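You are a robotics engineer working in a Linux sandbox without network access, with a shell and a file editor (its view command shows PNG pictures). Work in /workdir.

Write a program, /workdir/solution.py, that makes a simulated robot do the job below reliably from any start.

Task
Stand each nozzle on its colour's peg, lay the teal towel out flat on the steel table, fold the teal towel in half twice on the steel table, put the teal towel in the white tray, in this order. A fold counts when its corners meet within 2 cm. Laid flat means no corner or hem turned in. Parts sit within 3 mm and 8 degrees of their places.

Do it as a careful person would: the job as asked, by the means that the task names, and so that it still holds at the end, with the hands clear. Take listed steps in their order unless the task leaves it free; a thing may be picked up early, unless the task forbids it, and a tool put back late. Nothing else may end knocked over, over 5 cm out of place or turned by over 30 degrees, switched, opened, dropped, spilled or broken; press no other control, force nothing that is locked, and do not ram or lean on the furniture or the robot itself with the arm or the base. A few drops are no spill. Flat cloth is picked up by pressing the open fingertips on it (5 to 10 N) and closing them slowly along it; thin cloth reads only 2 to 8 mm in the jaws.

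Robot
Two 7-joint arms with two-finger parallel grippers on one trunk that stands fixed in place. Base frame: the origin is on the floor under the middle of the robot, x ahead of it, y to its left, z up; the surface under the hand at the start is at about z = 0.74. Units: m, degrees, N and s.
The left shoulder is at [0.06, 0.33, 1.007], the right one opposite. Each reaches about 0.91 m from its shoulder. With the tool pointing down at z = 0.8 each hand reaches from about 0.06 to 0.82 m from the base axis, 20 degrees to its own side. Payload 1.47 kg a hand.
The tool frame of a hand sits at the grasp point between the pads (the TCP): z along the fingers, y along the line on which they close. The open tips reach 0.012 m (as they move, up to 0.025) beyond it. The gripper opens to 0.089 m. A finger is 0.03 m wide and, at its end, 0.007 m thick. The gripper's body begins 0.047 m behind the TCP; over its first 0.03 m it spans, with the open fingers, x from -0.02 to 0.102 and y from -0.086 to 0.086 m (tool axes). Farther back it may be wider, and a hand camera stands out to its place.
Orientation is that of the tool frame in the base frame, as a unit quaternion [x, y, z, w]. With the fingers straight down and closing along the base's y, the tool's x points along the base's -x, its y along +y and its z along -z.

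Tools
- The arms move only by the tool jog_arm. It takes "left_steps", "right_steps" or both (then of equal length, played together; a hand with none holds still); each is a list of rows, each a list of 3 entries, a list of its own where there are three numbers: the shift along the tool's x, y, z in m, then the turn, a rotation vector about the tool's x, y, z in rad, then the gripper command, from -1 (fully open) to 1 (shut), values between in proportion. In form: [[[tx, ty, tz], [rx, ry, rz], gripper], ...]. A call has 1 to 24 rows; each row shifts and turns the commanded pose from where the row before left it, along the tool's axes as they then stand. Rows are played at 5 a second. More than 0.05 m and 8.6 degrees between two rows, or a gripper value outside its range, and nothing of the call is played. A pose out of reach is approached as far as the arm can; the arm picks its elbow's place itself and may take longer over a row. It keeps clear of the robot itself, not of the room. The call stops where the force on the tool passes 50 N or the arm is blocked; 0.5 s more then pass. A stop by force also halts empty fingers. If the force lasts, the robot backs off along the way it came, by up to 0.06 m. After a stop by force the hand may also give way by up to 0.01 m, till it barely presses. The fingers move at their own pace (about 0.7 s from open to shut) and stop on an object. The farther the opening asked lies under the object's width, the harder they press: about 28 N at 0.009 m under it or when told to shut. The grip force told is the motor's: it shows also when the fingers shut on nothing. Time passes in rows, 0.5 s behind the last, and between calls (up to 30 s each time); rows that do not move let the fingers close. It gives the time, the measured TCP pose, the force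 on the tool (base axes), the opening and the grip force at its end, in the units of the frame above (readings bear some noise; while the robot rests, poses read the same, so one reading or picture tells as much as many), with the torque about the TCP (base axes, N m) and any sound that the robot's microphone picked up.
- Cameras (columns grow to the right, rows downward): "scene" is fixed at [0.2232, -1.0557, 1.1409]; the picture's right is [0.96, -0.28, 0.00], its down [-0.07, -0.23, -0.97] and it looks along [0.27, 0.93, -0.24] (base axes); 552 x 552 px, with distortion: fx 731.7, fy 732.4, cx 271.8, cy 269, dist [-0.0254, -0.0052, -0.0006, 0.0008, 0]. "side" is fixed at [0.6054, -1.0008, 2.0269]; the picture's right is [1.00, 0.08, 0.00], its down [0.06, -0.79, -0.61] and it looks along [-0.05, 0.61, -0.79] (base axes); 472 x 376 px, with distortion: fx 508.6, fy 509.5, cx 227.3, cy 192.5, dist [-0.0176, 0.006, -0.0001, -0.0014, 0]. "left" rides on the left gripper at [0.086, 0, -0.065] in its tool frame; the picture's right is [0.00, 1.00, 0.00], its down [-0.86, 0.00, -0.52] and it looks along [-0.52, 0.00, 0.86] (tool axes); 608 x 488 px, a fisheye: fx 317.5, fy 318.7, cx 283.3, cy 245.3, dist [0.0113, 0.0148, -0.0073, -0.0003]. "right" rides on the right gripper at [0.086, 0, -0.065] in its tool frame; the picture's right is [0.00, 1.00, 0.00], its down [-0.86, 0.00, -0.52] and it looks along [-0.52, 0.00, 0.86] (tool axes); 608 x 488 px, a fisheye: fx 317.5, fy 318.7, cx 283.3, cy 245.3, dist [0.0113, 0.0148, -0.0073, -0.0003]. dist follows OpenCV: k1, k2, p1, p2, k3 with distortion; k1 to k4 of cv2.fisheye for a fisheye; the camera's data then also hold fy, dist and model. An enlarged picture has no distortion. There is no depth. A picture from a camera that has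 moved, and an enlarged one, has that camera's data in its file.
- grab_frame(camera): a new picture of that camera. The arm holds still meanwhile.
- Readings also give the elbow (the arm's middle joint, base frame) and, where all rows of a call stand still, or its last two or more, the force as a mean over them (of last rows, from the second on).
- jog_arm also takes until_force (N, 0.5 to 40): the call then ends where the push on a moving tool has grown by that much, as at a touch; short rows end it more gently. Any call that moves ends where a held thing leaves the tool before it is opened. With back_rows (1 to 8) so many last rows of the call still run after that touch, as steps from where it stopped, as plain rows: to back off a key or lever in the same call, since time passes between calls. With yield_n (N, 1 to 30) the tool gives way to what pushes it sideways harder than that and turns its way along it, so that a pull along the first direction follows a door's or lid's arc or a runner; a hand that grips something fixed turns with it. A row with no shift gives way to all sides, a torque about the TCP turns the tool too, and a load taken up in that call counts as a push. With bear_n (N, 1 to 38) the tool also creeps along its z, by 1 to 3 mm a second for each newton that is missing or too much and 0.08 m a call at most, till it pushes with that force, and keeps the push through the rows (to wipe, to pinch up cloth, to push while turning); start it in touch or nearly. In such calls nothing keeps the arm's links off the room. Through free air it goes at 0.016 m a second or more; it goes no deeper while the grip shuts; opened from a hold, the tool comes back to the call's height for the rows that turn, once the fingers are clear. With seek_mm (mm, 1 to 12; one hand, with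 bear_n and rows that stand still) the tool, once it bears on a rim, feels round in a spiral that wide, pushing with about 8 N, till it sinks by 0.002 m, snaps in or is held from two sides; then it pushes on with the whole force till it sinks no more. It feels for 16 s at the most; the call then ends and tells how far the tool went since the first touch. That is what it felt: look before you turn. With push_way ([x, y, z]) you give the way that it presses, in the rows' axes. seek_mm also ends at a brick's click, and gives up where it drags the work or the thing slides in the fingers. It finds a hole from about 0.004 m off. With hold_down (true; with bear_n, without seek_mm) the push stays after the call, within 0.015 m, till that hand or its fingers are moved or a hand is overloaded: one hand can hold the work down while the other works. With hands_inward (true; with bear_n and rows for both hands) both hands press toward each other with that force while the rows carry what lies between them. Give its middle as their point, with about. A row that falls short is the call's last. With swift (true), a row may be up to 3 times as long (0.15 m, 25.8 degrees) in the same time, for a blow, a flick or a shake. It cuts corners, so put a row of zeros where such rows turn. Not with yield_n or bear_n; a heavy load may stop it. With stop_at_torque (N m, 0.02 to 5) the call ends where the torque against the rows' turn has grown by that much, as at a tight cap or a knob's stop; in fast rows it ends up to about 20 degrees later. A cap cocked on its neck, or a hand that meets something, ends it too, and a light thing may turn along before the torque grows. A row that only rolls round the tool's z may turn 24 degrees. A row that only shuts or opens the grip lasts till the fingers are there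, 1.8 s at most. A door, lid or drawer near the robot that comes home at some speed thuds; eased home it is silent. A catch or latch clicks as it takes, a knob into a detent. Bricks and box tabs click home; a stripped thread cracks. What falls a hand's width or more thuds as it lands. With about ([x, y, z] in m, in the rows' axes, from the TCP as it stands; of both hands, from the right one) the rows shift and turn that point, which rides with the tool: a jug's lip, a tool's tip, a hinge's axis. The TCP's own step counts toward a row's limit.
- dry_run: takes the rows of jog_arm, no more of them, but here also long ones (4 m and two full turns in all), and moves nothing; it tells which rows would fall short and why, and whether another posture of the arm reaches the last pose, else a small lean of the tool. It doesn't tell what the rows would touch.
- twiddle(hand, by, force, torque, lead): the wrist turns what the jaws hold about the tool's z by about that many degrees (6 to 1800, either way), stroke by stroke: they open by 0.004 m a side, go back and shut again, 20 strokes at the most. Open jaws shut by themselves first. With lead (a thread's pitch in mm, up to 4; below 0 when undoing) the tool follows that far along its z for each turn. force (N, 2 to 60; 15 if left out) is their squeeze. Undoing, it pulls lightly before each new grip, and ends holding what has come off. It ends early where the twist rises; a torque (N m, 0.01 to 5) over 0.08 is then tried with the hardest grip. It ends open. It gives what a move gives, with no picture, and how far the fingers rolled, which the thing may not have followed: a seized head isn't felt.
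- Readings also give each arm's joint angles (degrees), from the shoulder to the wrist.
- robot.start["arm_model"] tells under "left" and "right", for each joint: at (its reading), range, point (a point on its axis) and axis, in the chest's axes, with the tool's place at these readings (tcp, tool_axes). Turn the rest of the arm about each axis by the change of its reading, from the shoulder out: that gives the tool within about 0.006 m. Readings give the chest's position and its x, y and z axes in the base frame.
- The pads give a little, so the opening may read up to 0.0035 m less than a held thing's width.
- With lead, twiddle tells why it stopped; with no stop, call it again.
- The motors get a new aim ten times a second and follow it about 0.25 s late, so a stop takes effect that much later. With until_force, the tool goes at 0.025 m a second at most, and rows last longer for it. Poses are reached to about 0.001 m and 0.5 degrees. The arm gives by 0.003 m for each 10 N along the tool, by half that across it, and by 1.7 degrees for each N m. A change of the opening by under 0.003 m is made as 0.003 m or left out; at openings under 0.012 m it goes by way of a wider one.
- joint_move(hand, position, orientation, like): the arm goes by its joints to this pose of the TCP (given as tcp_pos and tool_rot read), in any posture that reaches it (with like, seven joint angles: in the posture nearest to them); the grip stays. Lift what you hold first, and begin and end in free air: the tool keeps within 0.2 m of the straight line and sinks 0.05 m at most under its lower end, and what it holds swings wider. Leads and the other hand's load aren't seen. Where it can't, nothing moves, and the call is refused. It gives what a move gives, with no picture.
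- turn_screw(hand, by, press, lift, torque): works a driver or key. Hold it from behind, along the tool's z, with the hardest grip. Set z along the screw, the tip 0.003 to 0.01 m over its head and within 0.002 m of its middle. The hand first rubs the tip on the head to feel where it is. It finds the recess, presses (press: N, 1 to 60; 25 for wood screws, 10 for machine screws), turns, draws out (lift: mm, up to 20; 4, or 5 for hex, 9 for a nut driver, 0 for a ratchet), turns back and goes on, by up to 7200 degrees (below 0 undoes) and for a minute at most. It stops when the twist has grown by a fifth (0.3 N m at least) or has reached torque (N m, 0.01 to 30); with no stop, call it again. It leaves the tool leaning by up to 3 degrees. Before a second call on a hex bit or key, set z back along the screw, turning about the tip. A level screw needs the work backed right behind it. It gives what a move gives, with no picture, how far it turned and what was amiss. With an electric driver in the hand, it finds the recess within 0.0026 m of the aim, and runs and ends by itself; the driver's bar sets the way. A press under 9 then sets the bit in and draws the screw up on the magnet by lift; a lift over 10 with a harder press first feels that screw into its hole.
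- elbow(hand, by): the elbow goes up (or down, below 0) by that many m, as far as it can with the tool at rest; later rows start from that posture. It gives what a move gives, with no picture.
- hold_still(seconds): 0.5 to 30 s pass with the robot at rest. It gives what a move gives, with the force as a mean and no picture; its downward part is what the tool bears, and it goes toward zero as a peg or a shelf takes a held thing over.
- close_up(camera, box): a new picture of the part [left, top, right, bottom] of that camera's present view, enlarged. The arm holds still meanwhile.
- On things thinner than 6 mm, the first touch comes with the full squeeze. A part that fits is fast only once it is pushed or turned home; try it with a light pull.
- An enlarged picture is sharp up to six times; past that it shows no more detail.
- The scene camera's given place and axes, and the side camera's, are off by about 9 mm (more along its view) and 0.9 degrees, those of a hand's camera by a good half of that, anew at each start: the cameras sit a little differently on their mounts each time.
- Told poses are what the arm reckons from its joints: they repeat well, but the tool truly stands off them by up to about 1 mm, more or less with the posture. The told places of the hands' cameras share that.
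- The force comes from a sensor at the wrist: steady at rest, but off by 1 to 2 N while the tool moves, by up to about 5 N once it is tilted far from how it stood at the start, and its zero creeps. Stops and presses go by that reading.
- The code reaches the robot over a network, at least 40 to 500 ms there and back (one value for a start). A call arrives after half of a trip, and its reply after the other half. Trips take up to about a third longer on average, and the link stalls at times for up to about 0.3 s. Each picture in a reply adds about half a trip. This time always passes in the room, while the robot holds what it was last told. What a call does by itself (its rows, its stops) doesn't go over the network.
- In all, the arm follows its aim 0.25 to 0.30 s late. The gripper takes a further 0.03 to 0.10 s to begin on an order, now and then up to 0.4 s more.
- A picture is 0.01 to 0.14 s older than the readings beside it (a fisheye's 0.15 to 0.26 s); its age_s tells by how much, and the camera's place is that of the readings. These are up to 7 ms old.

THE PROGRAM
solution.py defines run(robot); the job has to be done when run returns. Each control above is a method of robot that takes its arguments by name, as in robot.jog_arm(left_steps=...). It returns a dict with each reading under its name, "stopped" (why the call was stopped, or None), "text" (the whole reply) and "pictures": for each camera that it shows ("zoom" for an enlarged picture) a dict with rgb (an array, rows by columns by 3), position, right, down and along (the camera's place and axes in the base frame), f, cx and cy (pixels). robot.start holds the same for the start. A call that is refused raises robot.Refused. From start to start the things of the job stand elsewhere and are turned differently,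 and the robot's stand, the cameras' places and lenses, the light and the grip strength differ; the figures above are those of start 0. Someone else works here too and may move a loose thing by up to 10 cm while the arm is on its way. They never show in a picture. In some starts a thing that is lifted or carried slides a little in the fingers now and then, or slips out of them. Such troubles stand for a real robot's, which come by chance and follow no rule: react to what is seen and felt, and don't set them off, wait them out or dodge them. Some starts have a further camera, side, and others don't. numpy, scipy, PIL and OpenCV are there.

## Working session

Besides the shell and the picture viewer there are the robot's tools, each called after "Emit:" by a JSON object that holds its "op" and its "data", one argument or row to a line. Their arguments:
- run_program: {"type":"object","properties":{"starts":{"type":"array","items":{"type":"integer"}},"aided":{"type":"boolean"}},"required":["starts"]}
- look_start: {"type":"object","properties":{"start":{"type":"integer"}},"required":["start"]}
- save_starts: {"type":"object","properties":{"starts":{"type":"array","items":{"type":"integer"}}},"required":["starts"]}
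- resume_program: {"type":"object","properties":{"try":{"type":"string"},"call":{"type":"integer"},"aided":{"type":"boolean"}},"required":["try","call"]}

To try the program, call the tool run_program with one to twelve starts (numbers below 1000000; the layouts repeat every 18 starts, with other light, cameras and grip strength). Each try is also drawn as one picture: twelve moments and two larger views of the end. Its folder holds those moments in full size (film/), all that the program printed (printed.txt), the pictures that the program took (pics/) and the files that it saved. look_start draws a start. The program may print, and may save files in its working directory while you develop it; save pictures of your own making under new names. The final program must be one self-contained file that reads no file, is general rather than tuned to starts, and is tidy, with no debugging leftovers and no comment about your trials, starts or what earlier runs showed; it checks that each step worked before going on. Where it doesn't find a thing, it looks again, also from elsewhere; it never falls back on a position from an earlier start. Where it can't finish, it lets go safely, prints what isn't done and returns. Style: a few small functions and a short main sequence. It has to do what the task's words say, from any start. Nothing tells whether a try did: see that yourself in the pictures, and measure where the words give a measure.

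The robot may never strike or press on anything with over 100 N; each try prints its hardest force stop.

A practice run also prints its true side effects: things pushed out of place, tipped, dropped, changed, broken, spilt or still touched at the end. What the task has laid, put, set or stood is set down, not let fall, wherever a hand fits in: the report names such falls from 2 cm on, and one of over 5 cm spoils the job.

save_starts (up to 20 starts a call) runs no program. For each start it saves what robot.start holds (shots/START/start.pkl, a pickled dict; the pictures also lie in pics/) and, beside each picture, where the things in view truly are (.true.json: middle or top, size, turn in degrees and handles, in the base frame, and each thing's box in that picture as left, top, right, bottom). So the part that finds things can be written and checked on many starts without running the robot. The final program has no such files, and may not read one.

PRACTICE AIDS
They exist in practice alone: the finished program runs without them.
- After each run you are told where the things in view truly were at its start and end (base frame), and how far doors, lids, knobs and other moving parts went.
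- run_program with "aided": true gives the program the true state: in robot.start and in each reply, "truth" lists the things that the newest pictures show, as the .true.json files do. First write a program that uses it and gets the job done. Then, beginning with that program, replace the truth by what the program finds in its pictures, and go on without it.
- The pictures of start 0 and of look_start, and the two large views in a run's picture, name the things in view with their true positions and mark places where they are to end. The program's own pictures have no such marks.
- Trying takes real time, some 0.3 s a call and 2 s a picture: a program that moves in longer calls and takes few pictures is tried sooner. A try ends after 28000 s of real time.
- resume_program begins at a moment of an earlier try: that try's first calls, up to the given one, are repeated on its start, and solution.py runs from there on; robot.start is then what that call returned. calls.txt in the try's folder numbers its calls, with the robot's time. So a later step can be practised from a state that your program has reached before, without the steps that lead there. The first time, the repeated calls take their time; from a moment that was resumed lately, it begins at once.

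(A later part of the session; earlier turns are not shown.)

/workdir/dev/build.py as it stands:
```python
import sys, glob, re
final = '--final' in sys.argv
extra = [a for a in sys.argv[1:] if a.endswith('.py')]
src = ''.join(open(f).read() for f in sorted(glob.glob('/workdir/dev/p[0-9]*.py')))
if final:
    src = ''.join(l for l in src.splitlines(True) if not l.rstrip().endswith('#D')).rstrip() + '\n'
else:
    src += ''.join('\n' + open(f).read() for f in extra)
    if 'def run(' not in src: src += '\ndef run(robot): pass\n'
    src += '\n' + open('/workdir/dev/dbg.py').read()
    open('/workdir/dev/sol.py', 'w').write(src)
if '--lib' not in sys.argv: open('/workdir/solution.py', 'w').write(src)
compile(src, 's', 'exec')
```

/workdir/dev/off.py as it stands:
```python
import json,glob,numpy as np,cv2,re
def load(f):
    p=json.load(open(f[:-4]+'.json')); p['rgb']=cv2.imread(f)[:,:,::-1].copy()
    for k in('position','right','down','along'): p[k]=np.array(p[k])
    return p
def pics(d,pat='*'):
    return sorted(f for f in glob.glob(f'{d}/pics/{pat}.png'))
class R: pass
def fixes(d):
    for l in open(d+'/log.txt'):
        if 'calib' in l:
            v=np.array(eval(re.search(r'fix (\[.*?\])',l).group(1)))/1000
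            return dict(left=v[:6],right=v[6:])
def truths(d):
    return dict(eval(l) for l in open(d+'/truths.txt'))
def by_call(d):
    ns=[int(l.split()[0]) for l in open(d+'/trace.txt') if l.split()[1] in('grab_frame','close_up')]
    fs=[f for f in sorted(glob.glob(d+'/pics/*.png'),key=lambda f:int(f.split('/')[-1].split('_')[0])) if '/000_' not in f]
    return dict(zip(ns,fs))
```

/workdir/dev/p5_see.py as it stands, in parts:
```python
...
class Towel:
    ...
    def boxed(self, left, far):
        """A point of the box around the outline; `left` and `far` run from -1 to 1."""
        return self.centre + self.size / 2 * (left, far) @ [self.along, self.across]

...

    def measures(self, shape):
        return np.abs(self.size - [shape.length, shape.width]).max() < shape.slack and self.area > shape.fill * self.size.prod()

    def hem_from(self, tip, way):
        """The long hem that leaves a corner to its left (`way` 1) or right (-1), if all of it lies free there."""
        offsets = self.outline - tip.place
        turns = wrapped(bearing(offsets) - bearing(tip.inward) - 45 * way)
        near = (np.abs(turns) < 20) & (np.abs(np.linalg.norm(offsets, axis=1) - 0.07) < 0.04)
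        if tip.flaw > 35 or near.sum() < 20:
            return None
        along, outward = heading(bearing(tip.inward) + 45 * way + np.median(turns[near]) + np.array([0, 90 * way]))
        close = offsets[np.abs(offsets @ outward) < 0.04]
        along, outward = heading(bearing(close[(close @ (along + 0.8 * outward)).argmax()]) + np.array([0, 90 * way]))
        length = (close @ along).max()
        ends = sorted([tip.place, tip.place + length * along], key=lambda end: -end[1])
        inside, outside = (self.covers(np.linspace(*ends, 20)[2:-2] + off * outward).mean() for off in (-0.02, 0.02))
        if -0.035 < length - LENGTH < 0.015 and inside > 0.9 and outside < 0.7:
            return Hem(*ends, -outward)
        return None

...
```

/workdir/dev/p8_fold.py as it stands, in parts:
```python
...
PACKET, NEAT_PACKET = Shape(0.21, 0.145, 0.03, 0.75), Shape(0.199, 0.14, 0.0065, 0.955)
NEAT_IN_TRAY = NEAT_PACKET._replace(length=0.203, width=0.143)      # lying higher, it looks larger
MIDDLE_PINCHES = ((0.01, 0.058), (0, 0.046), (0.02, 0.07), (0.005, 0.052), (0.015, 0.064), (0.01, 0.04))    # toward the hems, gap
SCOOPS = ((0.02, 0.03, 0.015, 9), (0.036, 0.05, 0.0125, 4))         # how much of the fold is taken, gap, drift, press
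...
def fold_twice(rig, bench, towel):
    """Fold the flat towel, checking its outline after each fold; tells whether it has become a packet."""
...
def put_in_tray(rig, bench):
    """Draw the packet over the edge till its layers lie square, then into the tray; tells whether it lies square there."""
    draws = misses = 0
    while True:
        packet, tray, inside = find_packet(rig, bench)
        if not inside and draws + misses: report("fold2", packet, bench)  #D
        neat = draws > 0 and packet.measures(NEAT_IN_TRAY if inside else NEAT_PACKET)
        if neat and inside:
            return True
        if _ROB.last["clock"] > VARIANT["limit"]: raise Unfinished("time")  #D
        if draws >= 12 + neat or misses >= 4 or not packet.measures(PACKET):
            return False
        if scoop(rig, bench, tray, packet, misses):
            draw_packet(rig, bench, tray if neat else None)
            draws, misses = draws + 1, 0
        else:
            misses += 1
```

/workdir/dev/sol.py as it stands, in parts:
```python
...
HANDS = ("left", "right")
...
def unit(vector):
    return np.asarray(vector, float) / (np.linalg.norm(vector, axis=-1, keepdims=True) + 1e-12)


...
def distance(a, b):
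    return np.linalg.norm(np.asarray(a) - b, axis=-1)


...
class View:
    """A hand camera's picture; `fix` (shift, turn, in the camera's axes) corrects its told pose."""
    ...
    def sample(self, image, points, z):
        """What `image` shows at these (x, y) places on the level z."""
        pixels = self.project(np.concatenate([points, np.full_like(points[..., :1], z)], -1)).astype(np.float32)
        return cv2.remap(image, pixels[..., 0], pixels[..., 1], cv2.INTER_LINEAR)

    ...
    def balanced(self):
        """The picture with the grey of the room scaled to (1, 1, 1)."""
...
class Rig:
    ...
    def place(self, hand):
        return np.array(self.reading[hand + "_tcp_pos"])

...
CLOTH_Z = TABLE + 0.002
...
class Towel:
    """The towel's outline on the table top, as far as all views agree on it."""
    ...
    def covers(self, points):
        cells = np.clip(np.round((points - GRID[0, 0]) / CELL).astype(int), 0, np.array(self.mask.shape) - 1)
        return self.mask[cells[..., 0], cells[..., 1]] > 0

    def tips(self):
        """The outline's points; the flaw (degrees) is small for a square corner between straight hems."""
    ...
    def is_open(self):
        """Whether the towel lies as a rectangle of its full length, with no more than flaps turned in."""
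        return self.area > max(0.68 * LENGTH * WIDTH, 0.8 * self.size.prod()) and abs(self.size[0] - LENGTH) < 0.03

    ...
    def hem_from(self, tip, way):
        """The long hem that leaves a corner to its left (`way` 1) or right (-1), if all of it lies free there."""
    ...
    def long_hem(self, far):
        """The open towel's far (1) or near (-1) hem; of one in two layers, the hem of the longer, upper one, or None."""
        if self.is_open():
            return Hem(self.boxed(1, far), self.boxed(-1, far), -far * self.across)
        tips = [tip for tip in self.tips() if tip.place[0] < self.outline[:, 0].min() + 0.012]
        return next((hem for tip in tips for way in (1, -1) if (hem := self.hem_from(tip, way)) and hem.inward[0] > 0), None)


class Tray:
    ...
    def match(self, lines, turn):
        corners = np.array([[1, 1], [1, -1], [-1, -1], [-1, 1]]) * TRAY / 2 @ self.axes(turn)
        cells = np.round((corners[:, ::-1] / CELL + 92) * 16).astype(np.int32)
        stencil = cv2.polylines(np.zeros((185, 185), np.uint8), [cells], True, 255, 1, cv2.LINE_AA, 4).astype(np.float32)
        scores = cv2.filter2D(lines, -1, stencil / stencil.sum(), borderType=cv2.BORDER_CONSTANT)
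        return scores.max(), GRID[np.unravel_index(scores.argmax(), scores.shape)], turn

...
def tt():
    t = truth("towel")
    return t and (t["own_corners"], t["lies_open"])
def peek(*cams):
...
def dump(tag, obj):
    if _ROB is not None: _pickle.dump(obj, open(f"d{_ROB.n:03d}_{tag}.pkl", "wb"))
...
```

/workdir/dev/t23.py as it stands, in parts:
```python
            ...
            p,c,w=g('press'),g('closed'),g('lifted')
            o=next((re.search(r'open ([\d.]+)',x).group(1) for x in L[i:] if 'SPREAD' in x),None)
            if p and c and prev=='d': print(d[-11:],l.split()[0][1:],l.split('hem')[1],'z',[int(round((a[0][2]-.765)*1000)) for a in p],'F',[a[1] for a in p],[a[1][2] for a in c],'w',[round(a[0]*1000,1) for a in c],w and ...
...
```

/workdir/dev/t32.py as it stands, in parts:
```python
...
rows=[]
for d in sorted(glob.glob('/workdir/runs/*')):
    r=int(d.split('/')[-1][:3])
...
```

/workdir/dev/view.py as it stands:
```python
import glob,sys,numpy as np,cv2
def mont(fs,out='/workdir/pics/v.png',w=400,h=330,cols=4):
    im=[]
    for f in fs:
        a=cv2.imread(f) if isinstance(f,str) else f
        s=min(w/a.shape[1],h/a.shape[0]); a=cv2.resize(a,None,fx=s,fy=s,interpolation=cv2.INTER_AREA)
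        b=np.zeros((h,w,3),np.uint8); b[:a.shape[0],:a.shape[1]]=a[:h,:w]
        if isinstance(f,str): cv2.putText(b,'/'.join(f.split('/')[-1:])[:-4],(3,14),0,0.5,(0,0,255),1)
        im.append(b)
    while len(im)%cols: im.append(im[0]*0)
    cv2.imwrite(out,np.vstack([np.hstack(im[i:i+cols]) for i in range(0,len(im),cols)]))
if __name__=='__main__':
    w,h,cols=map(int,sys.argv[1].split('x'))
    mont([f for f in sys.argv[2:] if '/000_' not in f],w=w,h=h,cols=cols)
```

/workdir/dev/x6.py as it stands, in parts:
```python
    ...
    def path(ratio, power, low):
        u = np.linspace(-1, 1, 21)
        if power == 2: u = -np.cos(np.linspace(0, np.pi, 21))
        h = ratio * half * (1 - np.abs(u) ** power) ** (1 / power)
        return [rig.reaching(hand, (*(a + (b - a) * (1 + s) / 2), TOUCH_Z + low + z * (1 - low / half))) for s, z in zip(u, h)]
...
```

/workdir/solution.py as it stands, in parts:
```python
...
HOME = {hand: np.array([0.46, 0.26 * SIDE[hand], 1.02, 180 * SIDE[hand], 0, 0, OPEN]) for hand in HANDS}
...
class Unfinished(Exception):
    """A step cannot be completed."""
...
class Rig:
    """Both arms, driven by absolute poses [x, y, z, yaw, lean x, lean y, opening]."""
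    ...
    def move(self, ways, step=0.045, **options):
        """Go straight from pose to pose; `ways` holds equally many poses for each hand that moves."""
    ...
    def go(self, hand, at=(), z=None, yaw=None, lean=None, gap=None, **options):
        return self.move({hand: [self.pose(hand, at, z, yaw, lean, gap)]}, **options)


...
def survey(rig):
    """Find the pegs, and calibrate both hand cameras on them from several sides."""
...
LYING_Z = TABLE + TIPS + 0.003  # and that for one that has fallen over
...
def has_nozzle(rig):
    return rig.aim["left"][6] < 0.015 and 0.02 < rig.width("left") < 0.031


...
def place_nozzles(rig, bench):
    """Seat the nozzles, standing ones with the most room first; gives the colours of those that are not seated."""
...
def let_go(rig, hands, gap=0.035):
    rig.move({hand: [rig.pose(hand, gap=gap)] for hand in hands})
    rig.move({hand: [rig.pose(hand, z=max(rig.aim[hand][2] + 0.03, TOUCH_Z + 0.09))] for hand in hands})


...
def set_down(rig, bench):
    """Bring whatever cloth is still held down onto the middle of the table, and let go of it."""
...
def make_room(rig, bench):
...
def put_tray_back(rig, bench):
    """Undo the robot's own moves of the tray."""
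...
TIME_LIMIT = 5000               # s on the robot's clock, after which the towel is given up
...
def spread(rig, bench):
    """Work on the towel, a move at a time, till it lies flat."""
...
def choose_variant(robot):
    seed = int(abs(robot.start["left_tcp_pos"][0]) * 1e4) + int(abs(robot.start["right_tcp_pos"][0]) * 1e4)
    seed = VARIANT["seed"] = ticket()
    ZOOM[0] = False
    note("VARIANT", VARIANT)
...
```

```bash
cd /workdir/dev; cat > t34.py <<'EOF'
"""collect two-layer states with what followed"""
from sol import *
import off,re,glob,sys,pickle,os
rows=[]
for d in sorted(glob.glob('/workdir/runs/*')):
    r=int(d.split('/')[-1][:3])
    if r<30 or not os.path.exists(d+'/log.txt') or not os.path.exists(d+'/truths.txt'): continue
    L=open(d+'/log.txt').read().replace(', ',',').split('\n')
    if any('JOB' in l for l in L[:2]): continue
    bc=off.by_call(d); fx=off.fixes(d); tr=off.truths(d)
    S=[i for i,l in enumerate(L) if '] SPREAD' in l]
    for a,b,c in zip(S,S[1:],S[2:]+[None]):
        before=' '.join(L[a:b])
        n=int(re.match(r'\[(\d+)',L[b]).group(1))
        if not(' taut ' in before and ' first ' in before and 'LOST' not in before): continue
        after=' '.join(L[b+1:c]) if c else ''
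        flip=' hem -1' in after; w=re.search(r'lifted (\S+)',after); taut=re.search(r'taut (\S+)',after)
        res=c and re.search(r'open ([\d.]+)',L[c]); 
        t=[x for x in tr.get(n,[]) if 'towel' in x['name']]
        if not t: continue
        rows.append(dict(run=d.split('/')[-1],n=n,flip=flip,w=w and w.group(1),taut=taut and float(taut.group(1)),res=res and float(res.group(1)),corners=np.array(t[0]['own_corners']),
            pv=[(bc[k],fx[h]) for k,h in zip((n-1,n),HANDS)]))
pickle.dump(rows,open('tri.pkl','wb')); print(len(rows),sum(r['flip'] for r in rows))
EOF
python t34.py; cat > t35.py <<'EOF'
from sol import *
import pickle,off
def seam(t,hem):
    """depth of a thin dark line along the part of a hem that runs over cloth"""
    line=np.linspace(hem.left,hem.right,130)[8:-8]
    over=line[t.covers(line-0.02*hem.inward)&t.covers(line+0.02*hem.inward)]
    if len(over)<10: return 0,len(over)
    best=[]
    along=unit(hem.left-hem.right)
    for v in t.views:
        band=np.log(v.sample(v.balanced[...,1],over[:,None]+np.arange(-0.02,0.0201,0.001)[:,None]*hem.inward,CLOTH_Z)+0.01)
        ridge=(band[:,:-8]+band[:,8:])/2-band[:,4:-4]
        s=(over-over.mean(0))@along*1000
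        sc=max(np.median(ridge[np.arange(len(s)),np.clip(np.round(o+k*s).astype(int),0,32)]) for o in range(6,27) for k in np.arange(-.1,.101,.02))
        best.append(sc)
    return max(best),len(over)
out=[]
for r in pickle.load(open('tri.pkl','rb')):
    t=Towel([View(off.load(f),fx) for f,fx in r['pv']])
    if t.is_open(): continue
    chosen=t.long_hem(-1); c=r['corners'][:,:2]
    cands=[(tip,hem) for tip in t.tips() for way in (1,-1) if (hem:=t.hem_from(tip,way)) and hem.inward[0]>0]
    s=f"{r['run'][1:3]}_{r['run'][9:]}:{r['n']} "+(f"FLIP {r['w']} T{r['taut']} -> {r['res']}" if r['flip'] else 'no')+' | '
    for tip,hem in cands:
        ids=[distance(c,e).argmin() for e in hem[:2]]; err=max(distance(c,e).min() for e in hem[:2])
        sc,k=seam(t,hem)
        s+=f"{'*' if chosen and np.allclose(chosen.left,hem.left) else ''}{ids[0]}{ids[1]}(e{err*1000:.0f} dx{(tip.place[0]-t.outline[:,0].min())*1000:.0f} seam {sc*1000:.0f}/{k}) "
    out.append((not r['flip'],-(r['res'] or 0),s))
for o in sorted(out): print(o[2])
EOF
python t35.py
```

```text
141 84
45_120:163 FLIP [0.0023,0.0021] T0.2876 -> 0.89 | *30(e2 dx0 seam 19/66) 
39_75:159 FLIP [0.002,0.002] T0.2718 -> 0.85 | *30(e3 dx1 seam 15/64) 
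39_81:126 FLIP [0.0024,0.0024] T0.304 -> 0.82 | *30(e12 dx1 seam 0/0) 30(e4 dx185 seam 0/0) 
40_99:62 FLIP [0.0024,0.0024] T0.3023 -> 0.8 | *30(e3 dx0 seam 0/2) 
42_116:304 FLIP [0.0025,0.0025] T0.3027 -> 0.8 | *21(e5 dx1 seam 22/11) 21(e6 dx232 seam 22/13) 
39_76:115 FLIP [0.0024,0.0024] T0.3027 -> 0.79 | *30(e5 dx1 seam 16/20) 
39_79:364 FLIP [0.0024,0.0024] T0.286 -> 0.79 | *21(e4 dx1 seam 25/53) 
42_110:240 FLIP [0.0026,0.0026] T0.3033 -> 0.79 | *21(e4 dx1 seam 19/14) 21(e3 dx131 seam 25/15) 
45_124:176 FLIP [0.0027,0.0023] T0.3021 -> 0.79 | *30(e3 dx1 seam 18/38) 
45_130:513 FLIP [0.0024,0.0032] T0.3039 -> 0.79 | 30(e8 dx180 seam 23/38) *30(e7 dx0 seam 22/37) 
39_74:116 FLIP [0.0024,0.0024] T0.3031 -> 0.78 | *30(e5 dx0 seam 27/31) 
39_78:201 FLIP [0.0024,0.0024] T0.2842 -> 0.78 | *21(e5 dx1 seam 18/41) 
39_81:323 FLIP [0.0024,0.0024] T0.2873 -> 0.78 | *03(e5 dx1 seam 0/0) 
40_102:61 FLIP [0.0024,0.0024] T0.3028 -> 0.78 | *30(e4 dx1 seam 0/8) 30(e5 dx208 seam 18/10) 
45_125:259 FLIP [0.0024,0.0024] T0.3021 -> 0.78 | *12(e8 dx0 seam 13/41) 
45_127:301 FLIP [0.0025,0.0025] T0.2845 -> 0.78 | 12(e8 dx117 seam 0/0) *12(e9 dx1 seam 0/0) 
39_82:115 FLIP [0.0032,0.0024] T0.2912 -> 0.77 | *30(e4 dx0 seam 10/21) 
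42_108:118 FLIP [0.0027,0.0023] T0.2925 -> 0.77 | *30(e6 dx1 seam 19/22) 
42_118:125 FLIP [0.0025,0.0025] T0.2869 -> 0.77 | *30(e3 dx1 seam 12/13) 
45_126:128 FLIP [0.0036,0.0025] T0.2696 -> 0.77 | *30(e3 dx1 seam 17/30) 30(e3 dx202 seam 19/30) 
39_79:161 FLIP [0.0024,0.0024] T0.3026 -> 0.76 | *21(e30 dx0 seam 10/61) 
40_94:124 FLIP [0.0022,0.0022] T0.3024 -> 0.76 | *21(e5 dx0 seam 20/21) 21(e5 dx203 seam 20/21) 
42_109:193 FLIP [0.0024,0.0024] T0.291 -> 0.76 | *12(e6 dx1 seam 0/0) 
45_120:472 FLIP [0.0023,0.0023] T0.2891 -> 0.76 | *12(e19 dx1 seam 17/29) 
45_131:328 FLIP [0.0024,0.0024] T0.3027 -> 0.76 | *12(e5 dx1 seam 15/32) 12(e6 dx177 seam 15/32) 
39_72:180 FLIP [0.0029,0.0024] T0.2855 -> 0.75 | *30(e4 dx0 seam 23/18) 30(e5 dx214 seam 18/21) 
40_105:63 FLIP [0.0024,0.0024] T0.3021 -> 0.75 | *30(e4 dx0 seam 17/18) 
42_116:241 FLIP [0.0025,0.0025] T0.2865 -> 0.75 | *30(e5 dx2 seam 0/0) 30(e3 dx125 seam 0/0) 
45_126:252 FLIP [0.0025,0.0029] T0.2961 -> 0.75 | *21(e8 dx1 seam 11/49) 
40_100:174 FLIP [0.0025,0.0025] T0.2867 -> 0.74 | *30(e5 dx1 seam 19/44) 
40_101:63 FLIP [0.0032,0.0025] T0.2853 -> 0.73 | *30(e14 dx1 seam 17/28) 
40_94:63 FLIP [0.0033,0.0022] T0.3026 -> 0.73 | *30(e5 dx0 seam 9/14) 
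42_112:115 FLIP [0.0023,0.0023] T0.2702 -> 0.73 | *30(e8 dx1 seam 18/63) 
42_114:310 FLIP [0.0024,0.0024] T0.3022 -> 0.73 | *21(e5 dx0 seam 0/0) 21(e6 dx164 seam 0/0) 
45_122:122 FLIP [0.0029,0.0026] T0.2869 -> 0.73 | 30(e6 dx213 seam 0/6) *30(e5 dx0 seam 0/3) 
39_89:137 FLIP [0.0032,0.0024] T0.2877 -> 0.72 | *30(e4 dx1 seam 34/36) 30(e5 dx170 seam 32/36) 
42_113:124 FLIP [0.0032,0.0024] T0.3036 -> 0.72 | *30(e4 dx0 seam 27/18) 30(e5 dx193 seam 30/19) 
42_115:156 FLIP [0.0023,0.0029] T0.2686 -> 0.72 | *30(e5 dx1 seam 16/61) 
42_116:117 FLIP [0.0025,0.0025] T0.3021 -> 0.72 | *30(e5 dx0 seam 25/10) 30(e4 dx212 seam 28/11) 
45_124:392 FLIP [0.0023,0.0023] T0.3021 -> 0.72 | *03(e6 dx1 seam 0/0) 
45_130:153 FLIP [0.0036,0.0024] T0.3042 -> 0.72 | *30(e5 dx1 seam 21/36) 
39_73:320 FLIP [0.0024,0.0024] T0.2937 -> 0.71 | *30(e6 dx1 seam 13/11) 
40_103:63 FLIP [0.0024,0.0024] T0.3018 -> 0.71 | *30(e5 dx1 seam 13/33) 
45_121:309 FLIP [0.0033,0.0023] T0.2858 -> 0.71 | *30(e8 dx0 seam 15/45) 
42_112:204 FLIP [0.0023,0.0023] T0.3029 -> 0.7 | *03(e1 dx1 seam 27/33) 03(e3 dx209 seam 25/33) 
39_73:208 FLIP [0.0024,0.0016] T0.3074 -> 0.69 | *03(e8 dx1 seam 0/0) 03(e5 dx199 seam 0/0) 
40_100:62 FLIP [0.0028,0.0025] T0.2867 -> 0.69 | *30(e5 dx0 seam 14/26) 
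40_95:61 FLIP [0.0037,0.0022] T0.287 -> 0.69 | *30(e4 dx1 seam 20/36) 
40_100:122 FLIP [0.0025,0.0031] T0.2865 -> 0.68 | *21(e6 dx1 seam 0/0) 21(e5 dx224 seam 0/0) 
42_114:212 FLIP [0.0024,0.0024] T0.3027 -> 0.68 | 21(e7 dx196 seam 0/0) *21(e7 dx0 seam 0/0) 
42_119:249 FLIP [0.0023,0.0027] T0.2863 -> 0.66 | *30(e6 dx1 seam 8/19) 
45_121:155 FLIP [0.002,0.0023] T0.2845 -> 0.65 | *21(e4 dx1 seam 16/64) 30(e9 dx1 seam 7/72) 
40_95:122 FLIP None TNone -> 0.64 | 30(e5 dx101 seam 0/0) *30(e8 dx1 seam 0/0) 
45_131:122 FLIP [0.0024,0.0024] T0.2858 -> 0.64 | *30(e21 dx0 seam 8/39) 
39_77:120 FLIP [0.0015,0.0025] TNone -> 0.61 | *30(e6 dx0 seam 27/11) 30(e6 dx193 seam 26/14) 
39_80:211 FLIP [0.004,0.0023] TNone -> 0.6 | *30(e4 dx0 seam 0/3) 30(e6 dx211 seam 0/6) 
42_111:123 FLIP [0.006,0.0024] TNone -> 0.6 | *30(e5 dx0 seam 11/57) 
42_117:118 FLIP None TNone -> 0.6 | *30(e25 dx0 seam 16/10) 
45_129:115 FLIP [0.004,0.0023] TNone -> 0.6 | *30(e12 dx0 seam 6/65) 
39_89:283 FLIP [0.0024,0.0088] TNone -> 0.59 | *21(e4 dx1 seam 0/0) 21(e5 dx222 seam 0/0) 
40_106:131 FLIP [0.0024,0.0024] T0.3021 -> 0.59 | *30(e5 dx1 seam 0/0) 
40_93:63 FLIP [0.004,0.0024] TNone -> 0.59 | *30(e6 dx1 seam 25/52) 
45_127:226 FLIP None TNone -> 0.59 | *30(e5 dx1 seam 10/68) 21(e5 dx11 seam 35/70) 
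42_114:131 FLIP [0.0108,0.0024] TNone -> 0.58 | *30(e17 dx0 seam 27/52) 
45_123:117 FLIP [0.0041,0.0022] TNone -> 0.58 | *30(e4 dx0 seam 7/53) 
39_80:291 FLIP [0.0023,0.004] TNone -> 0.57 | *21(e15 dx0 seam 10/67) 
45_121:207 FLIP None TNone -> 0.57 | *30(e4 dx0 seam 10/65) 21(e13 dx25 seam 17/78) 
45_128:118 FLIP [0.0071,0.0024] TNone -> 0.55 | *30(e11 dx3 seam 14/56) 
45_120:406 FLIP [0.0039,0.0023] TNone -> 0.54 | *12(e5 dx0 seam 33/62) 03(e6 dx3 seam 10/62) 
42_111:206 FLIP [0.0024,0.0048] TNone -> 0.53 | *21(e5 dx0 seam 15/67) 
40_90:114 FLIP [0.0084,0.0023] TNone -> 0.51 | *21(e6 dx6 seam 23/47) 21(e5 dx146 seam 21/49) 
45_131:521 FLIP [0.0029,0.0024] T0.3264 -> 0.5 | 31(e73 dx38 seam 0/8) *31(e74 dx5 seam 0/8) 
40_90:62 FLIP [0.0032,0.0023] T0.3016 -> 0.48 | *30(e5 dx0 seam 0/0) 
42_119:303 FLIP None TNone -> 0.47 | *21(e9 dx1 seam 15/33) 
45_120:337 FLIP [0.0023,0.0064] TNone -> 0.46 | *30(e18 dx1 seam 0/0) 
40_92:96 FLIP [0.0015,0.0024] TNone -> 0.45 | *21(e10 dx1 seam 17/26) 
45_130:459 FLIP [0.0024,0.0028] T0.2702 -> 0.44 | *21(e5 dx0 seam 8/44) 
45_121:519 FLIP [0.0023,0.0023] T0.3074 -> 0.43 | *12(e30 dx11 seam 9/76) 03(e14 dx0 seam 61/58) 
45_124:121 FLIP [0.0027,0.0035] T0.3 -> 0.42 | *21(e20 dx0 seam 17/14) 
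39_73:156 FLIP [0.0024,0.0024] T0.2972 -> 0.41 | *12(e30 dx0 seam 5/58) 03(e7 dx28 seam 24/76) 
39_73:390 FLIP [0.0024,0.0027] T0.288 -> 0.41 | *30(e9 dx1 seam 8/65) 
45_125:205 FLIP [0.0024,0.0024] T0.2927 -> 0.41 | *03(e4 dx0 seam 6/75) 
45_131:271 FLIP [0.0024,0.0029] T0.2734 -> 0.4 | *03(e4 dx1 seam 9/72) 
42_110:185 FLIP [0.0029,0.0026] T0.2693 -> 0.38 | *30(e30 dx6 seam 8/75) 21(e3 dx0 seam 17/59) 
45_121:451 no | 
42_114:179 no | 
40_106:97 no | 
42_112:168 no | 
42_115:120 no | 
42_109:158 no | 
45_120:129 no | 
45_127:190 no | 
40_106:62 no | 30(e5 dx16 seam 16/56) 
40_92:143 no | 
45_121:118 no | 
45_121:274 no | 
39_75:115 no | 
45_127:156 no | 
39_73:123 no | 12(e5 dx32 seam 20/77) 
39_73:284 no | 
42_109:123 no | 
42_117:280 no | 
45_121:416 no | 
45_130:271 no | 
45_130:306 no | 
45_131:612 no | 
45_121:382 no | 
45_121:485 no | 
42_117:317 no | 
45_130:389 no | 
45_131:576 no | 
45_131:646 no | 
39_79:116 no | 
39_80:258 no | 
42_109:264 no | 
42_110:151 no | 
42_111:171 no | 
42_117:241 no | 
42_109:309 no | 
42_110:116 no | 
42_117:201 no | 
45_130:424 no | 
45_130:354 no | 
40_92:62 no | 
40_93:137 no | 
39_78:116 no | 
40_90:161 no | 
42_117:166 no | 
45_131:176 no | 
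45_131:210 no | 
39_89:365 no | *21(e29 dx1 seam 73/67) 
40_90:198 no | 
40_92:187 no | *30(e13 dx0 seam 13/70) 
40_93:170 no | 
40_95:186 no | *30(e9 dx11 seam 9/75) 
42_109:346 no | 
42_117:354 no | *12(e11 dx1 seam 24/50) 03(e4 dx28 seam 10/65) 12(e6 dx198 seam 24/51) 
42_119:398 no | *21(e5 dx1 seam 0/0) 21(e5 dx217 seam 0/0) 
45_121:572 no | *12(e9 dx1 seam 18/40) 12(e15 dx199 seam 18/40) 
45_130:743 no | 
45_131:681 no | *30(e41 dx1 seam 13/18) 
```

```bash
cd /workdir/dev; python t24.py 042_start114:179 040_start106:97,62 042_start112:168 042_start115:120 042_start109:158,123,264,309 045_start120:129 045_start127:190,156 040_start92:143,62 039_start75:115 039_start73:123,284 042_start117:280,317,241,201,166 045_start130:271,306,389,424,354 045_start131:612,576,646,176,210 039_start79:116 039_start80:258 042_start110:151,116; python - <<'EOF'
import cv2
im=cv2.imread('/workdir/pics/v.png'); print(im.shape)
h=296; tiles=[im[r*h:(r+1)*h,c*400:(c+1)*400] for r in range(im.shape[0]//h) for c in range(4)]
tiles=[cv2.resize(t,(320,237),interpolation=cv2.INTER_AREA) for t in tiles]
import numpy as np
cv2.imwrite('/workdir/pics/v.png',np.vstack([np.hstack(tiles[i:i+6]) for i in range(0,36,6)]))
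EOF
```

```text
(2664, 1600, 3)
```

View /workdir/pics/v.png

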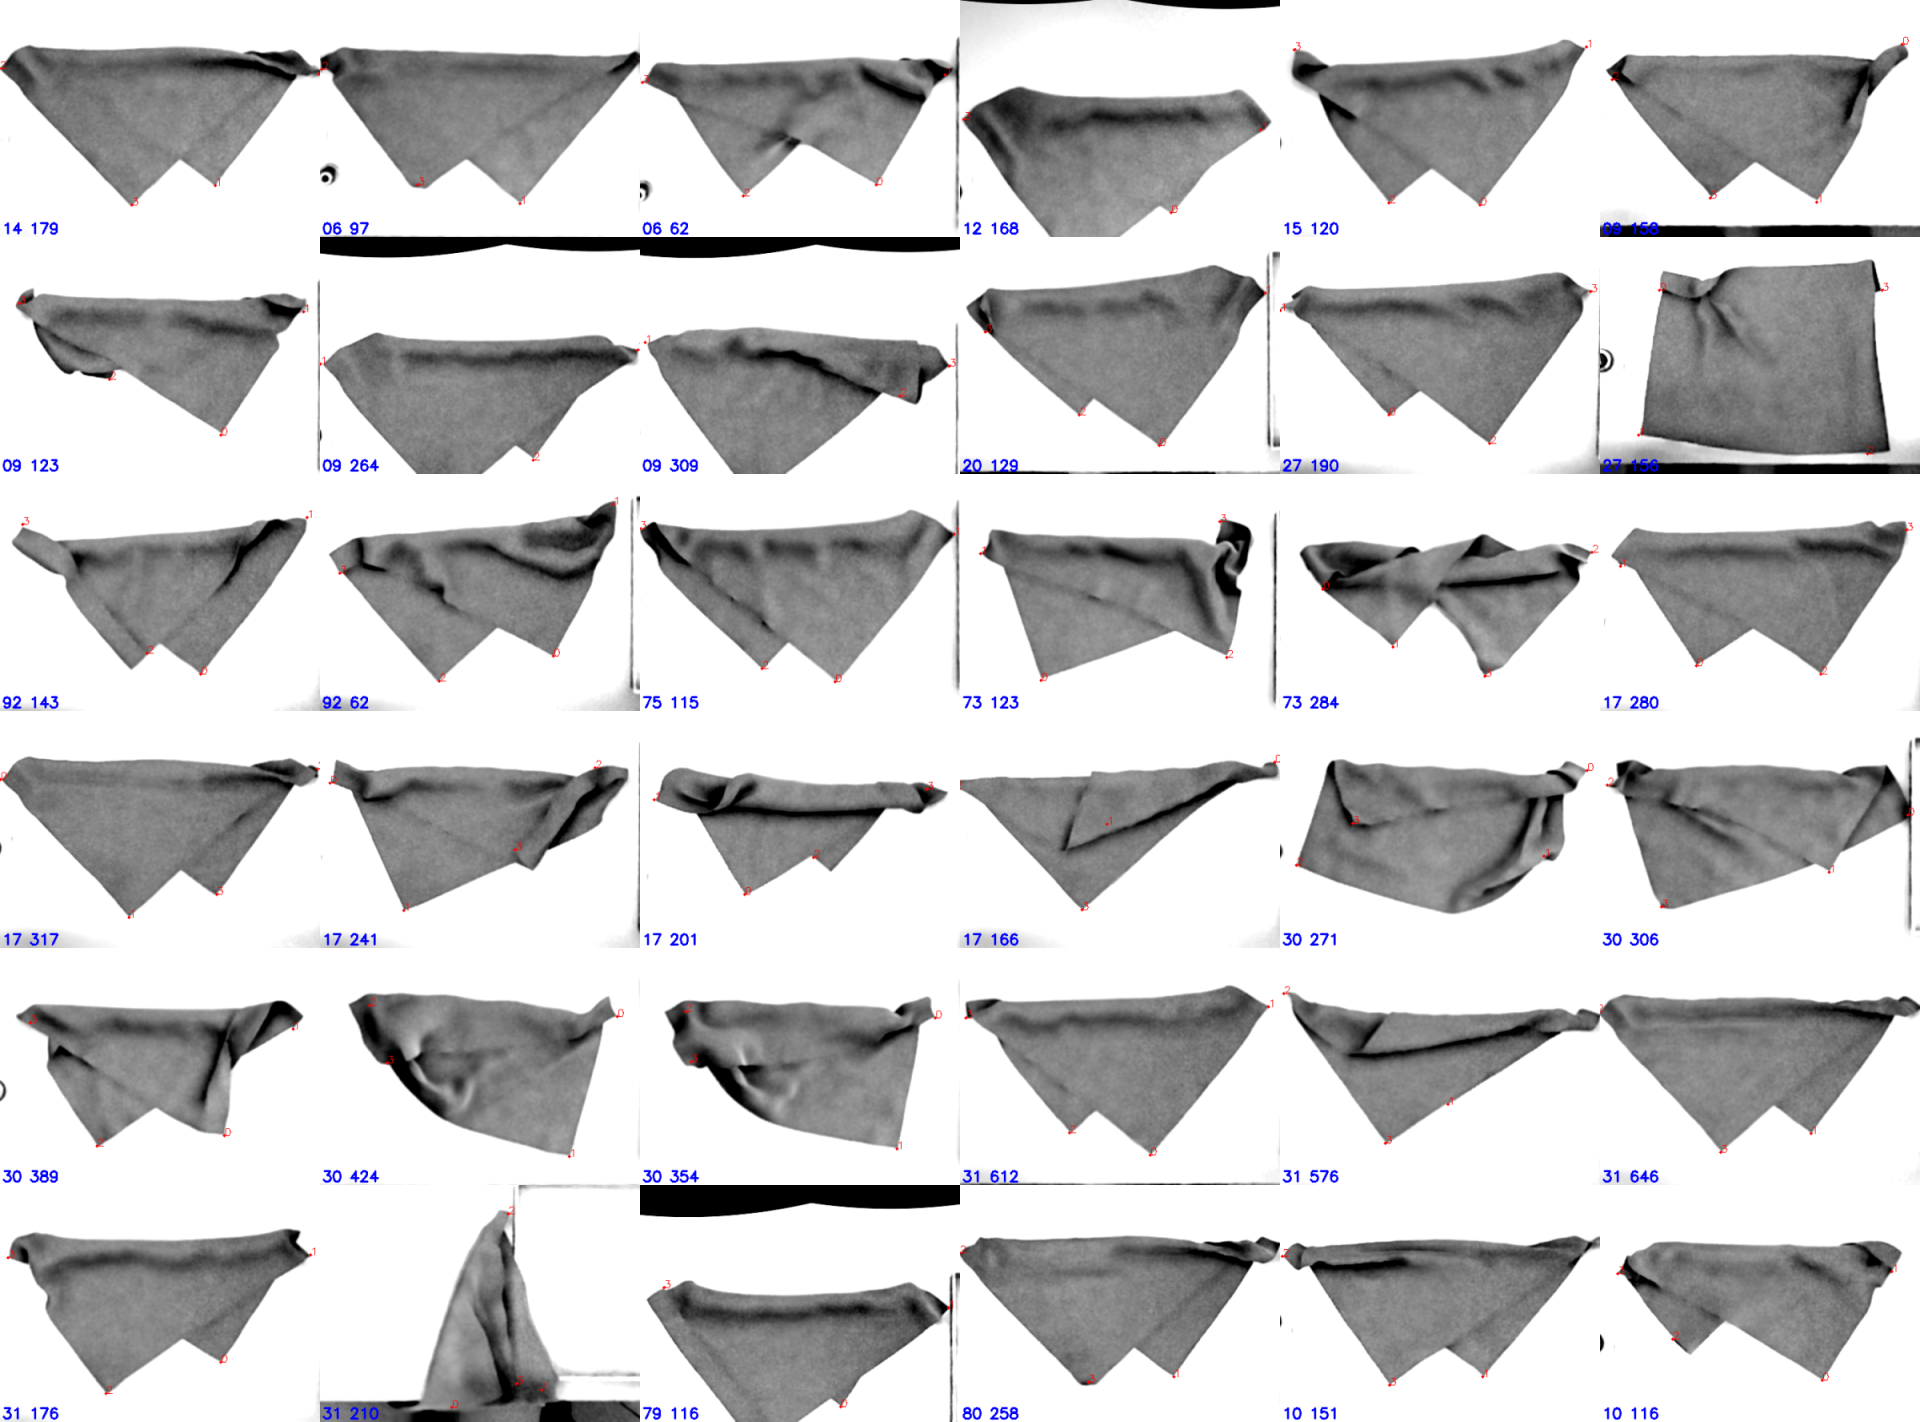

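```bash
cd /workdir/dev; python - <<'EOF'
def sub(f,a,b):
    s=open(f).read(); assert s.count(a)==1,(f,a,s.count(a)); open(f,'w').write(s.replace(a,b))
sub('p5_see.py','''    def hem_from(self''','''    def notch(self):
        """How far the outline stays from the near right corner of its box."""
        return distance(self.outline, min((self.boxed(left, far) for left in (1, -1) for far in (1, -1)), key=sum)).min()

    def hem_from(self''')
sub('p5_see.py','''    def measures(self, shape):
''','''    def measures(self, shape):
        """Whether the outline is a rectangle of this shape."""
''')
sub('p8_fold.py','''NEAT_IN_TRAY if inside else NEAT_PACKET)
''','''NEAT_IN_TRAY if inside else NEAT_PACKET) and packet.notch() < NOTCH
''')
sub('p8_fold.py','''MIDDLE_PINCHES = ''','''NOTCH = 0.0105                  # a neat packet's outline comes so near to the place where the four corners belong
MIDDLE_PINCHES = ''')
EOF
cat > p9_main.py <<'EOF'
# ---------------------------------------------------------------- the job

def tell(rig, news):
    print(f"{rig.reading['clock']:5.0f} s: {news}")


def spread_fold_stow(rig, bench):
    """One go at the towel, from however it lies; tells whether it ends neatly folded in the tray."""
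    towel = spread(rig, bench)
    tell(rig, "the towel lies flat")
    if not fold_twice(rig, bench, towel):
        return False
    tell(rig, "the towel is folded twice")
    return put_in_tray(rig, bench)


def do_towel(rig, bench):
    """Start over till the towel has come out neat, or there is no time for another go."""
    while rig.reading["clock"] < TIME_LIMIT - 500:
        try:
            if spread_fold_stow(rig, bench):
                return tell(rig, "the towel lies square in the tray")
            tell(rig, "the layers lie askew, starting over")
        except rig.robot.Refused as reason:
            tell(rig, f"a move was refused ({reason}), starting over")
            set_down(rig, bench)
    raise Unfinished("the towel did not stay neatly folded")


def withdraw(rig):
    """Set down a nozzle that is still held, and take the hands clear."""
    if has_nozzle(rig):
        rig.go("left", z=LYING_Z, until_force=3)
    let_go(rig, HANDS)
    rig.move({hand: [HOME[hand]] for hand in HANDS}, swift=True)


def run(robot):
    choose_variant(robot)  #D
    rig = Rig(robot)
    to_do = ["nozzles on their pegs", "towel laid flat, folded twice and put in the tray", "tray in its place"]
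    try:
        bench = survey(rig)
        if left_over := place_nozzles(rig, bench):
            raise Unfinished("these nozzles are not seated: " + ", ".join(left_over))
        tell(rig, to_do.pop(0))
        try:
            make_room(rig, bench)
            do_towel(rig, bench)
            to_do.pop(0)
        finally:
            put_tray_back(rig, bench)
            to_do.pop()
    except (Unfinished, robot.Refused) as reason:
        tell(rig, f"stopped, as {reason}. Not done: {'; '.join(to_do)}")
    withdraw(rig)
EOF
python build.py --lib && python fake.py "[heap,heap,tri,tri,flat,strip,packet,packet,intray]" 3; python build.py --final; sed -n '/^# -* spreading/,$p' ../solution.py | sed -n '60,95p;190,400p'
```

```text
    0 s: nozzles on their pegs
    0 s: the towel lies flat
    0 s: the towel is folded twice
    0 s: the layers lie askew, starting over
        y = bench.middle + max(span / 2 - 0.205, 0)         # the right hand comes down beside the tray
        if (carry(rig, span, y, stations[:2]) and carry(rig, span, y, stations[2:-1], step=0.03)
                and carry(rig, span - 2 * tuck, y, stations[-1:], step=0.012, until_force=10)):
            return True
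    set_down(rig, bench)
    return False


def lay_by_diagonal(rig, bench, tray, towel, tried):
    """Take a corner and the one that trails behind it; laid down by these two, the towel shows a long hem."""
    first, tip, way = first_tip(bench, tray, towel, tried)
    tried.append(tip.place)
    park(rig, bench, OTHER[first])
    yaws = {first: pinch_tip(rig, towel, first, tip, way)}
    if not yaws[first]:
        return
    trail(rig, bench, first, yaws[first])
    yaws[OTHER[first]] = holds(rig, first) and take_trailing_tip(rig, bench, tray, OTHER[first])
    if not yaws[OTHER[first]]:
        park(rig, bench, OTHER[first])
        put_down(rig, bench, first)
    elif stretch_and_lay(rig, bench, yaws, 0.255, 0.02):
        let_go(rig, HANDS)


def hem_grips(bench, tray, towel, hem, attempt):
    """A pleat at each end of a long hem, as near as the hands can get; None if they cannot take it."""
    along, grips = unit(hem.left - hem.right), {}
    for hand, end in zip(HANDS, (hem.left, hem.right)):
        inward = -SIDE[hand] * along
        side = towel.edge(end + 0.018 * hem.inward, inward) - 0.018 * hem.inward
        options = (Grip(towel.edge(side + inset * inward, hem.inward) + 0.014 * hem.inward, bearing(along), drift=0.02 * inward)
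                   for inset in np.array([0.032, 0.045, 0.06]) + 0.004 * attempt)
        grips[hand] = next((grip for grip in options if can_pinch(bench, tray, hand, grip)), None)
    return grips if all(grips.values()) and abs(bearing(along) - 90) < 50 else None

    tried, moves, misses = [], [], 0
    while rig.reading["clock"] < TIME_LIMIT:
        towel, tray = find_towel(rig, bench)
        if towel.is_flat(0.009 + 0.001 * min(moves.count("smooth"), 4)) and lies_clear(bench, tray, towel):
            return towel
        if tray.found and tray_overlap(bench, tray) > 0.03 and tray.outside(towel.outline).min() > 0.01:
            make_room(rig, bench)
            continue
        move = next_move(towel, moves) if misses < 3 else "diagonal"
        if move == "diagonal":
            lay_by_diagonal(rig, bench, tray, towel, tried)
        elif move.startswith("plough"):
            plough(rig, bench, tray, towel, 1 if move == "plough far" else -1)
        elif not lay_by_hem(rig, bench, tray, towel, 1 if move == "smooth" else -1, misses):
            misses += 1
            continue
        moves.append(move)
        misses = 0
    raise Unfinished("the towel could not be laid flat")


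# ---------------------------------------------------------------- folding
# A fold is made by lifting the towel at its middle, so that both halves hang. Drawn up over the table's front edge
# from there, the layers close on each other evenly. Layers that lie askew show as an outline too large or too ragged.

Shape = namedtuple("Shape", "length width slack fill")      # `fill`: the least share of its box that an outline covers
SHEET = Shape(LENGTH, WIDTH, 0.014, 0.9)
STRIP, NEAT_STRIP = Shape(0.394, 0.138, 0.014, 0.9), Shape(0.394, 0.138, 0.008, 0.935)
PACKET, NEAT_PACKET = Shape(0.21, 0.145, 0.03, 0.75), Shape(0.199, 0.14, 0.0065, 0.955)
NEAT_IN_TRAY = NEAT_PACKET._replace(length=0.203, width=0.143)      # lying higher, it looks larger
NOTCH = 0.0105                  # a neat packet's outline comes so near to the place where the four corners belong
MIDDLE_PINCHES = ((0.01, 0.058), (0, 0.046), (0.02, 0.07), (0.005, 0.052), (0.015, 0.064), (0.01, 0.04))    # toward the hems, gap
SCOOPS = ((0.02, 0.03, 0.015, 9), (0.036, 0.05, 0.0125, 4))         # how much of the fold is taken, gap, drift, press


def draw_over_edge(rig, bench, ends, yaw, hanging, tray=None):
    """Lift a pinched fold, draw it up over the edge, lay it down at {hand: end} and let go of it."""
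    turn, floor, rim = (tray.turn, 0.004, 0.02) if tray else (0, 0, 0)
    way = heading(turn)
    edges = {hand: end - way * (end[0] - bench.front) / way[0] for hand, end in ends.items()}
    stages = ((edges, 0.035, [(0.06, hanging + 0.03)]),
              (edges, 0.04, [(-0.035, hanging + 0.03), (-0.035, rim + 0.06), (0.03, rim + 0.04)]),
              (ends, 0.02, [(-0.03, rim + 0.03), (0, floor + 0.014)]))
    rig.move({hand: [rig.pose(hand, z=TOUCH_Z + hanging + 0.03)] for hand in ends}, step=0.03)
    for origins, step, stations in stages:
        if all(holds(rig, hand) for hand in ends):
            rig.move({hand: [rig.reaching(hand, (*(origin + travel * way), TOUCH_Z + height), yaw=SIDE[hand] * yaw + turn)
                             for travel, height in stations] for hand, origin in origins.items()}, step=step)
    if not all(holds(rig, hand) for hand in ends):
        return set_down(rig, bench)
    rig.move({hand: [rig.pose(hand, gap=0.017)] for hand in ends})
    rig.move({hand: [rig.pose(hand, end + 0.022 * way, TOUCH_Z + floor + height) for height in (0.04, 0.09)]
              for hand, end in ends.items()}, step=0.025)


def fold_lengthwise(rig, bench, tray, towel, attempt):
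    """Bring the long hems together; they come to lie toward the robot."""
    grips = {}
    for hand, side in SIDE.items():
        middle = np.mean([towel.edge(towel.boxed(0.75 * side, far), -far * towel.across) for far in (1, -1)], 0)
        end = towel.edge(middle + 0.125 * side * towel.size[0] * towel.along, -side * towel.along)
        options = (Grip(end - inset * side * towel.along, bearing(towel.across), 90 * side)
                   for inset in np.array([0.022, 0.04, 0.06]) + 0.008 * attempt)
        grips[hand] = next((grip for grip in options if can_pinch(bench, tray, hand, grip)), None)
    if all(grips.values()) and pinch(rig, towel, grips):
        ends = {hand: np.array([bench.front + 0.17, bench.middle + side * span_of(rig) / 2]) for hand, side in SIDE.items()}
        draw_over_edge(rig, bench, ends, 270, WIDTH / 2)


def draw_packet(rig, bench, tray=None):
    """Lay what the right hand holds by its second fold on the table, or in the tray."""
    end = tray.centre + 0.078 * heading(tray.turn) if tray else np.array([bench.front + 0.205, bench.middle - 0.11])
    draw_over_edge(rig, bench, {"right": end}, 90, LENGTH / 2, tray)


def fold_across(rig, bench, tray, towel, attempt):
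    """Bring the strip's ends together; they come to lie toward the robot."""
    middle = np.mean([towel.edge(towel.boxed(side, 0), -side * towel.along) for side in (1, -1)], 0)
    aside, gap = MIDDLE_PINCHES[attempt]
    grip = Grip(middle - aside * towel.across, bearing(towel.along), gap=gap)
    park(rig, bench, "left")
    if pinch(rig, towel, {"right": grip}, 8.5, TWO_LAYERS):
        draw_packet(rig, bench)


def fold_twice(rig, bench, towel):
    """Fold the flat towel, checking its outline after each fold; tells whether it has become a packet."""
    tray = Tray(towel.views[1])
    for fold, before, after in ((fold_lengthwise, SHEET, NEAT_STRIP), (fold_across, STRIP, PACKET)):
        for attempt in range(6):
            fold(rig, bench, tray, towel, attempt)
            towel, tray = find_towel(rig, bench)
            if not towel.measures(before):
                break
        if not towel.measures(after):
            return False
    return True


def find_packet(rig, bench):
    """The folded towel, the tray, and whether the one lies in the other."""
    tray, view = look_at_tray(rig, bench)
    packet = Towel([view])
    inside = tray.outside(packet.outline).max() < 0
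    return packet if inside else find_towel(rig, bench)[0], tray, inside


def scoop(rig, bench, tray, packet, attempt):
    """Take the packet by its fold, with one fingertip on it and one beyond it; tells whether all layers are held."""
    inward = -packet.along * np.sign(packet.along[0])
    fold = packet.edge(packet.centre - inward * packet.size[0] / 2, inward)
    depth, gap, drift, press = SCOOPS[attempt % len(SCOOPS)]
    grip = Grip(fold + (depth - gap / 2) * inward, bearing(inward), 90, gap, drift * inward)
    park(rig, bench, "left")
    return can_pinch(bench, tray, "right", grip) and pinch(rig, packet, {"right": grip}, press, TWO_LAYERS)


def put_in_tray(rig, bench):
    """Draw the packet over the edge till its layers lie square, then into the tray; tells whether it lies square there."""
    draws = misses = 0
    while True:
        packet, tray, inside = find_packet(rig, bench)
        neat = draws > 0 and packet.measures(NEAT_IN_TRAY if inside else NEAT_PACKET) and packet.notch() < NOTCH
        if neat and inside:
            return True
        if draws >= 12 + neat or misses >= 4 or not packet.measures(PACKET):
            return False
        if scoop(rig, bench, tray, packet, misses):
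            draw_packet(rig, bench, tray if neat else None)
            draws, misses = draws + 1, 0
        else:
            misses += 1


# ---------------------------------------------------------------- the job

def tell(rig, news):
    print(f"{rig.reading['clock']:5.0f} s: {news}")


def spread_fold_stow(rig, bench):
    """One go at the towel, from however it lies; tells whether it ends neatly folded in the tray."""
    towel = spread(rig, bench)
    tell(rig, "the towel lies flat")
    if not fold_twice(rig, bench, towel):
        return False
    tell(rig, "the towel is folded twice")
    return put_in_tray(rig, bench)


def do_towel(rig, bench):
    """Start over till the towel has come out neat, or there is no time for another go."""
    while rig.reading["clock"] < TIME_LIMIT - 500:
        try:
            if spread_fold_stow(rig, bench):
                return tell(rig, "the towel lies square in the tray")
            tell(rig, "the layers lie askew, starting over")
        except rig.robot.Refused as reason:
            tell(rig, f"a move was refused ({reason}), starting over")
            set_down(rig, bench)
    raise Unfinished("the towel did not stay neatly folded")


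def withdraw(rig):
    """Set down a nozzle that is still held, and take the hands clear."""
    if has_nozzle(rig):
        rig.go("left", z=LYING_Z, until_force=3)
    let_go(rig, HANDS)
    rig.move({hand: [HOME[hand]] for hand in HANDS}, swift=True)


def run(robot):
    rig = Rig(robot)
    to_do = ["nozzles on their pegs", "towel laid flat, folded twice and put in the tray", "tray in its place"]
    try:
        bench = survey(rig)
        if left_over := place_nozzles(rig, bench):
            raise Unfinished("these nozzles are not seated: " + ", ".join(left_over))
        tell(rig, to_do.pop(0))
        try:
            make_room(rig, bench)
            do_towel(rig, bench)
            to_do.pop(0)
        finally:
            put_tray_back(rig, bench)
            to_do.pop()
    except (Unfinished, robot.Refused) as reason:
        tell(rig, f"stopped, as {reason}. Not done: {'; '.join(to_do)}")
    withdraw(rig)too many calls
```

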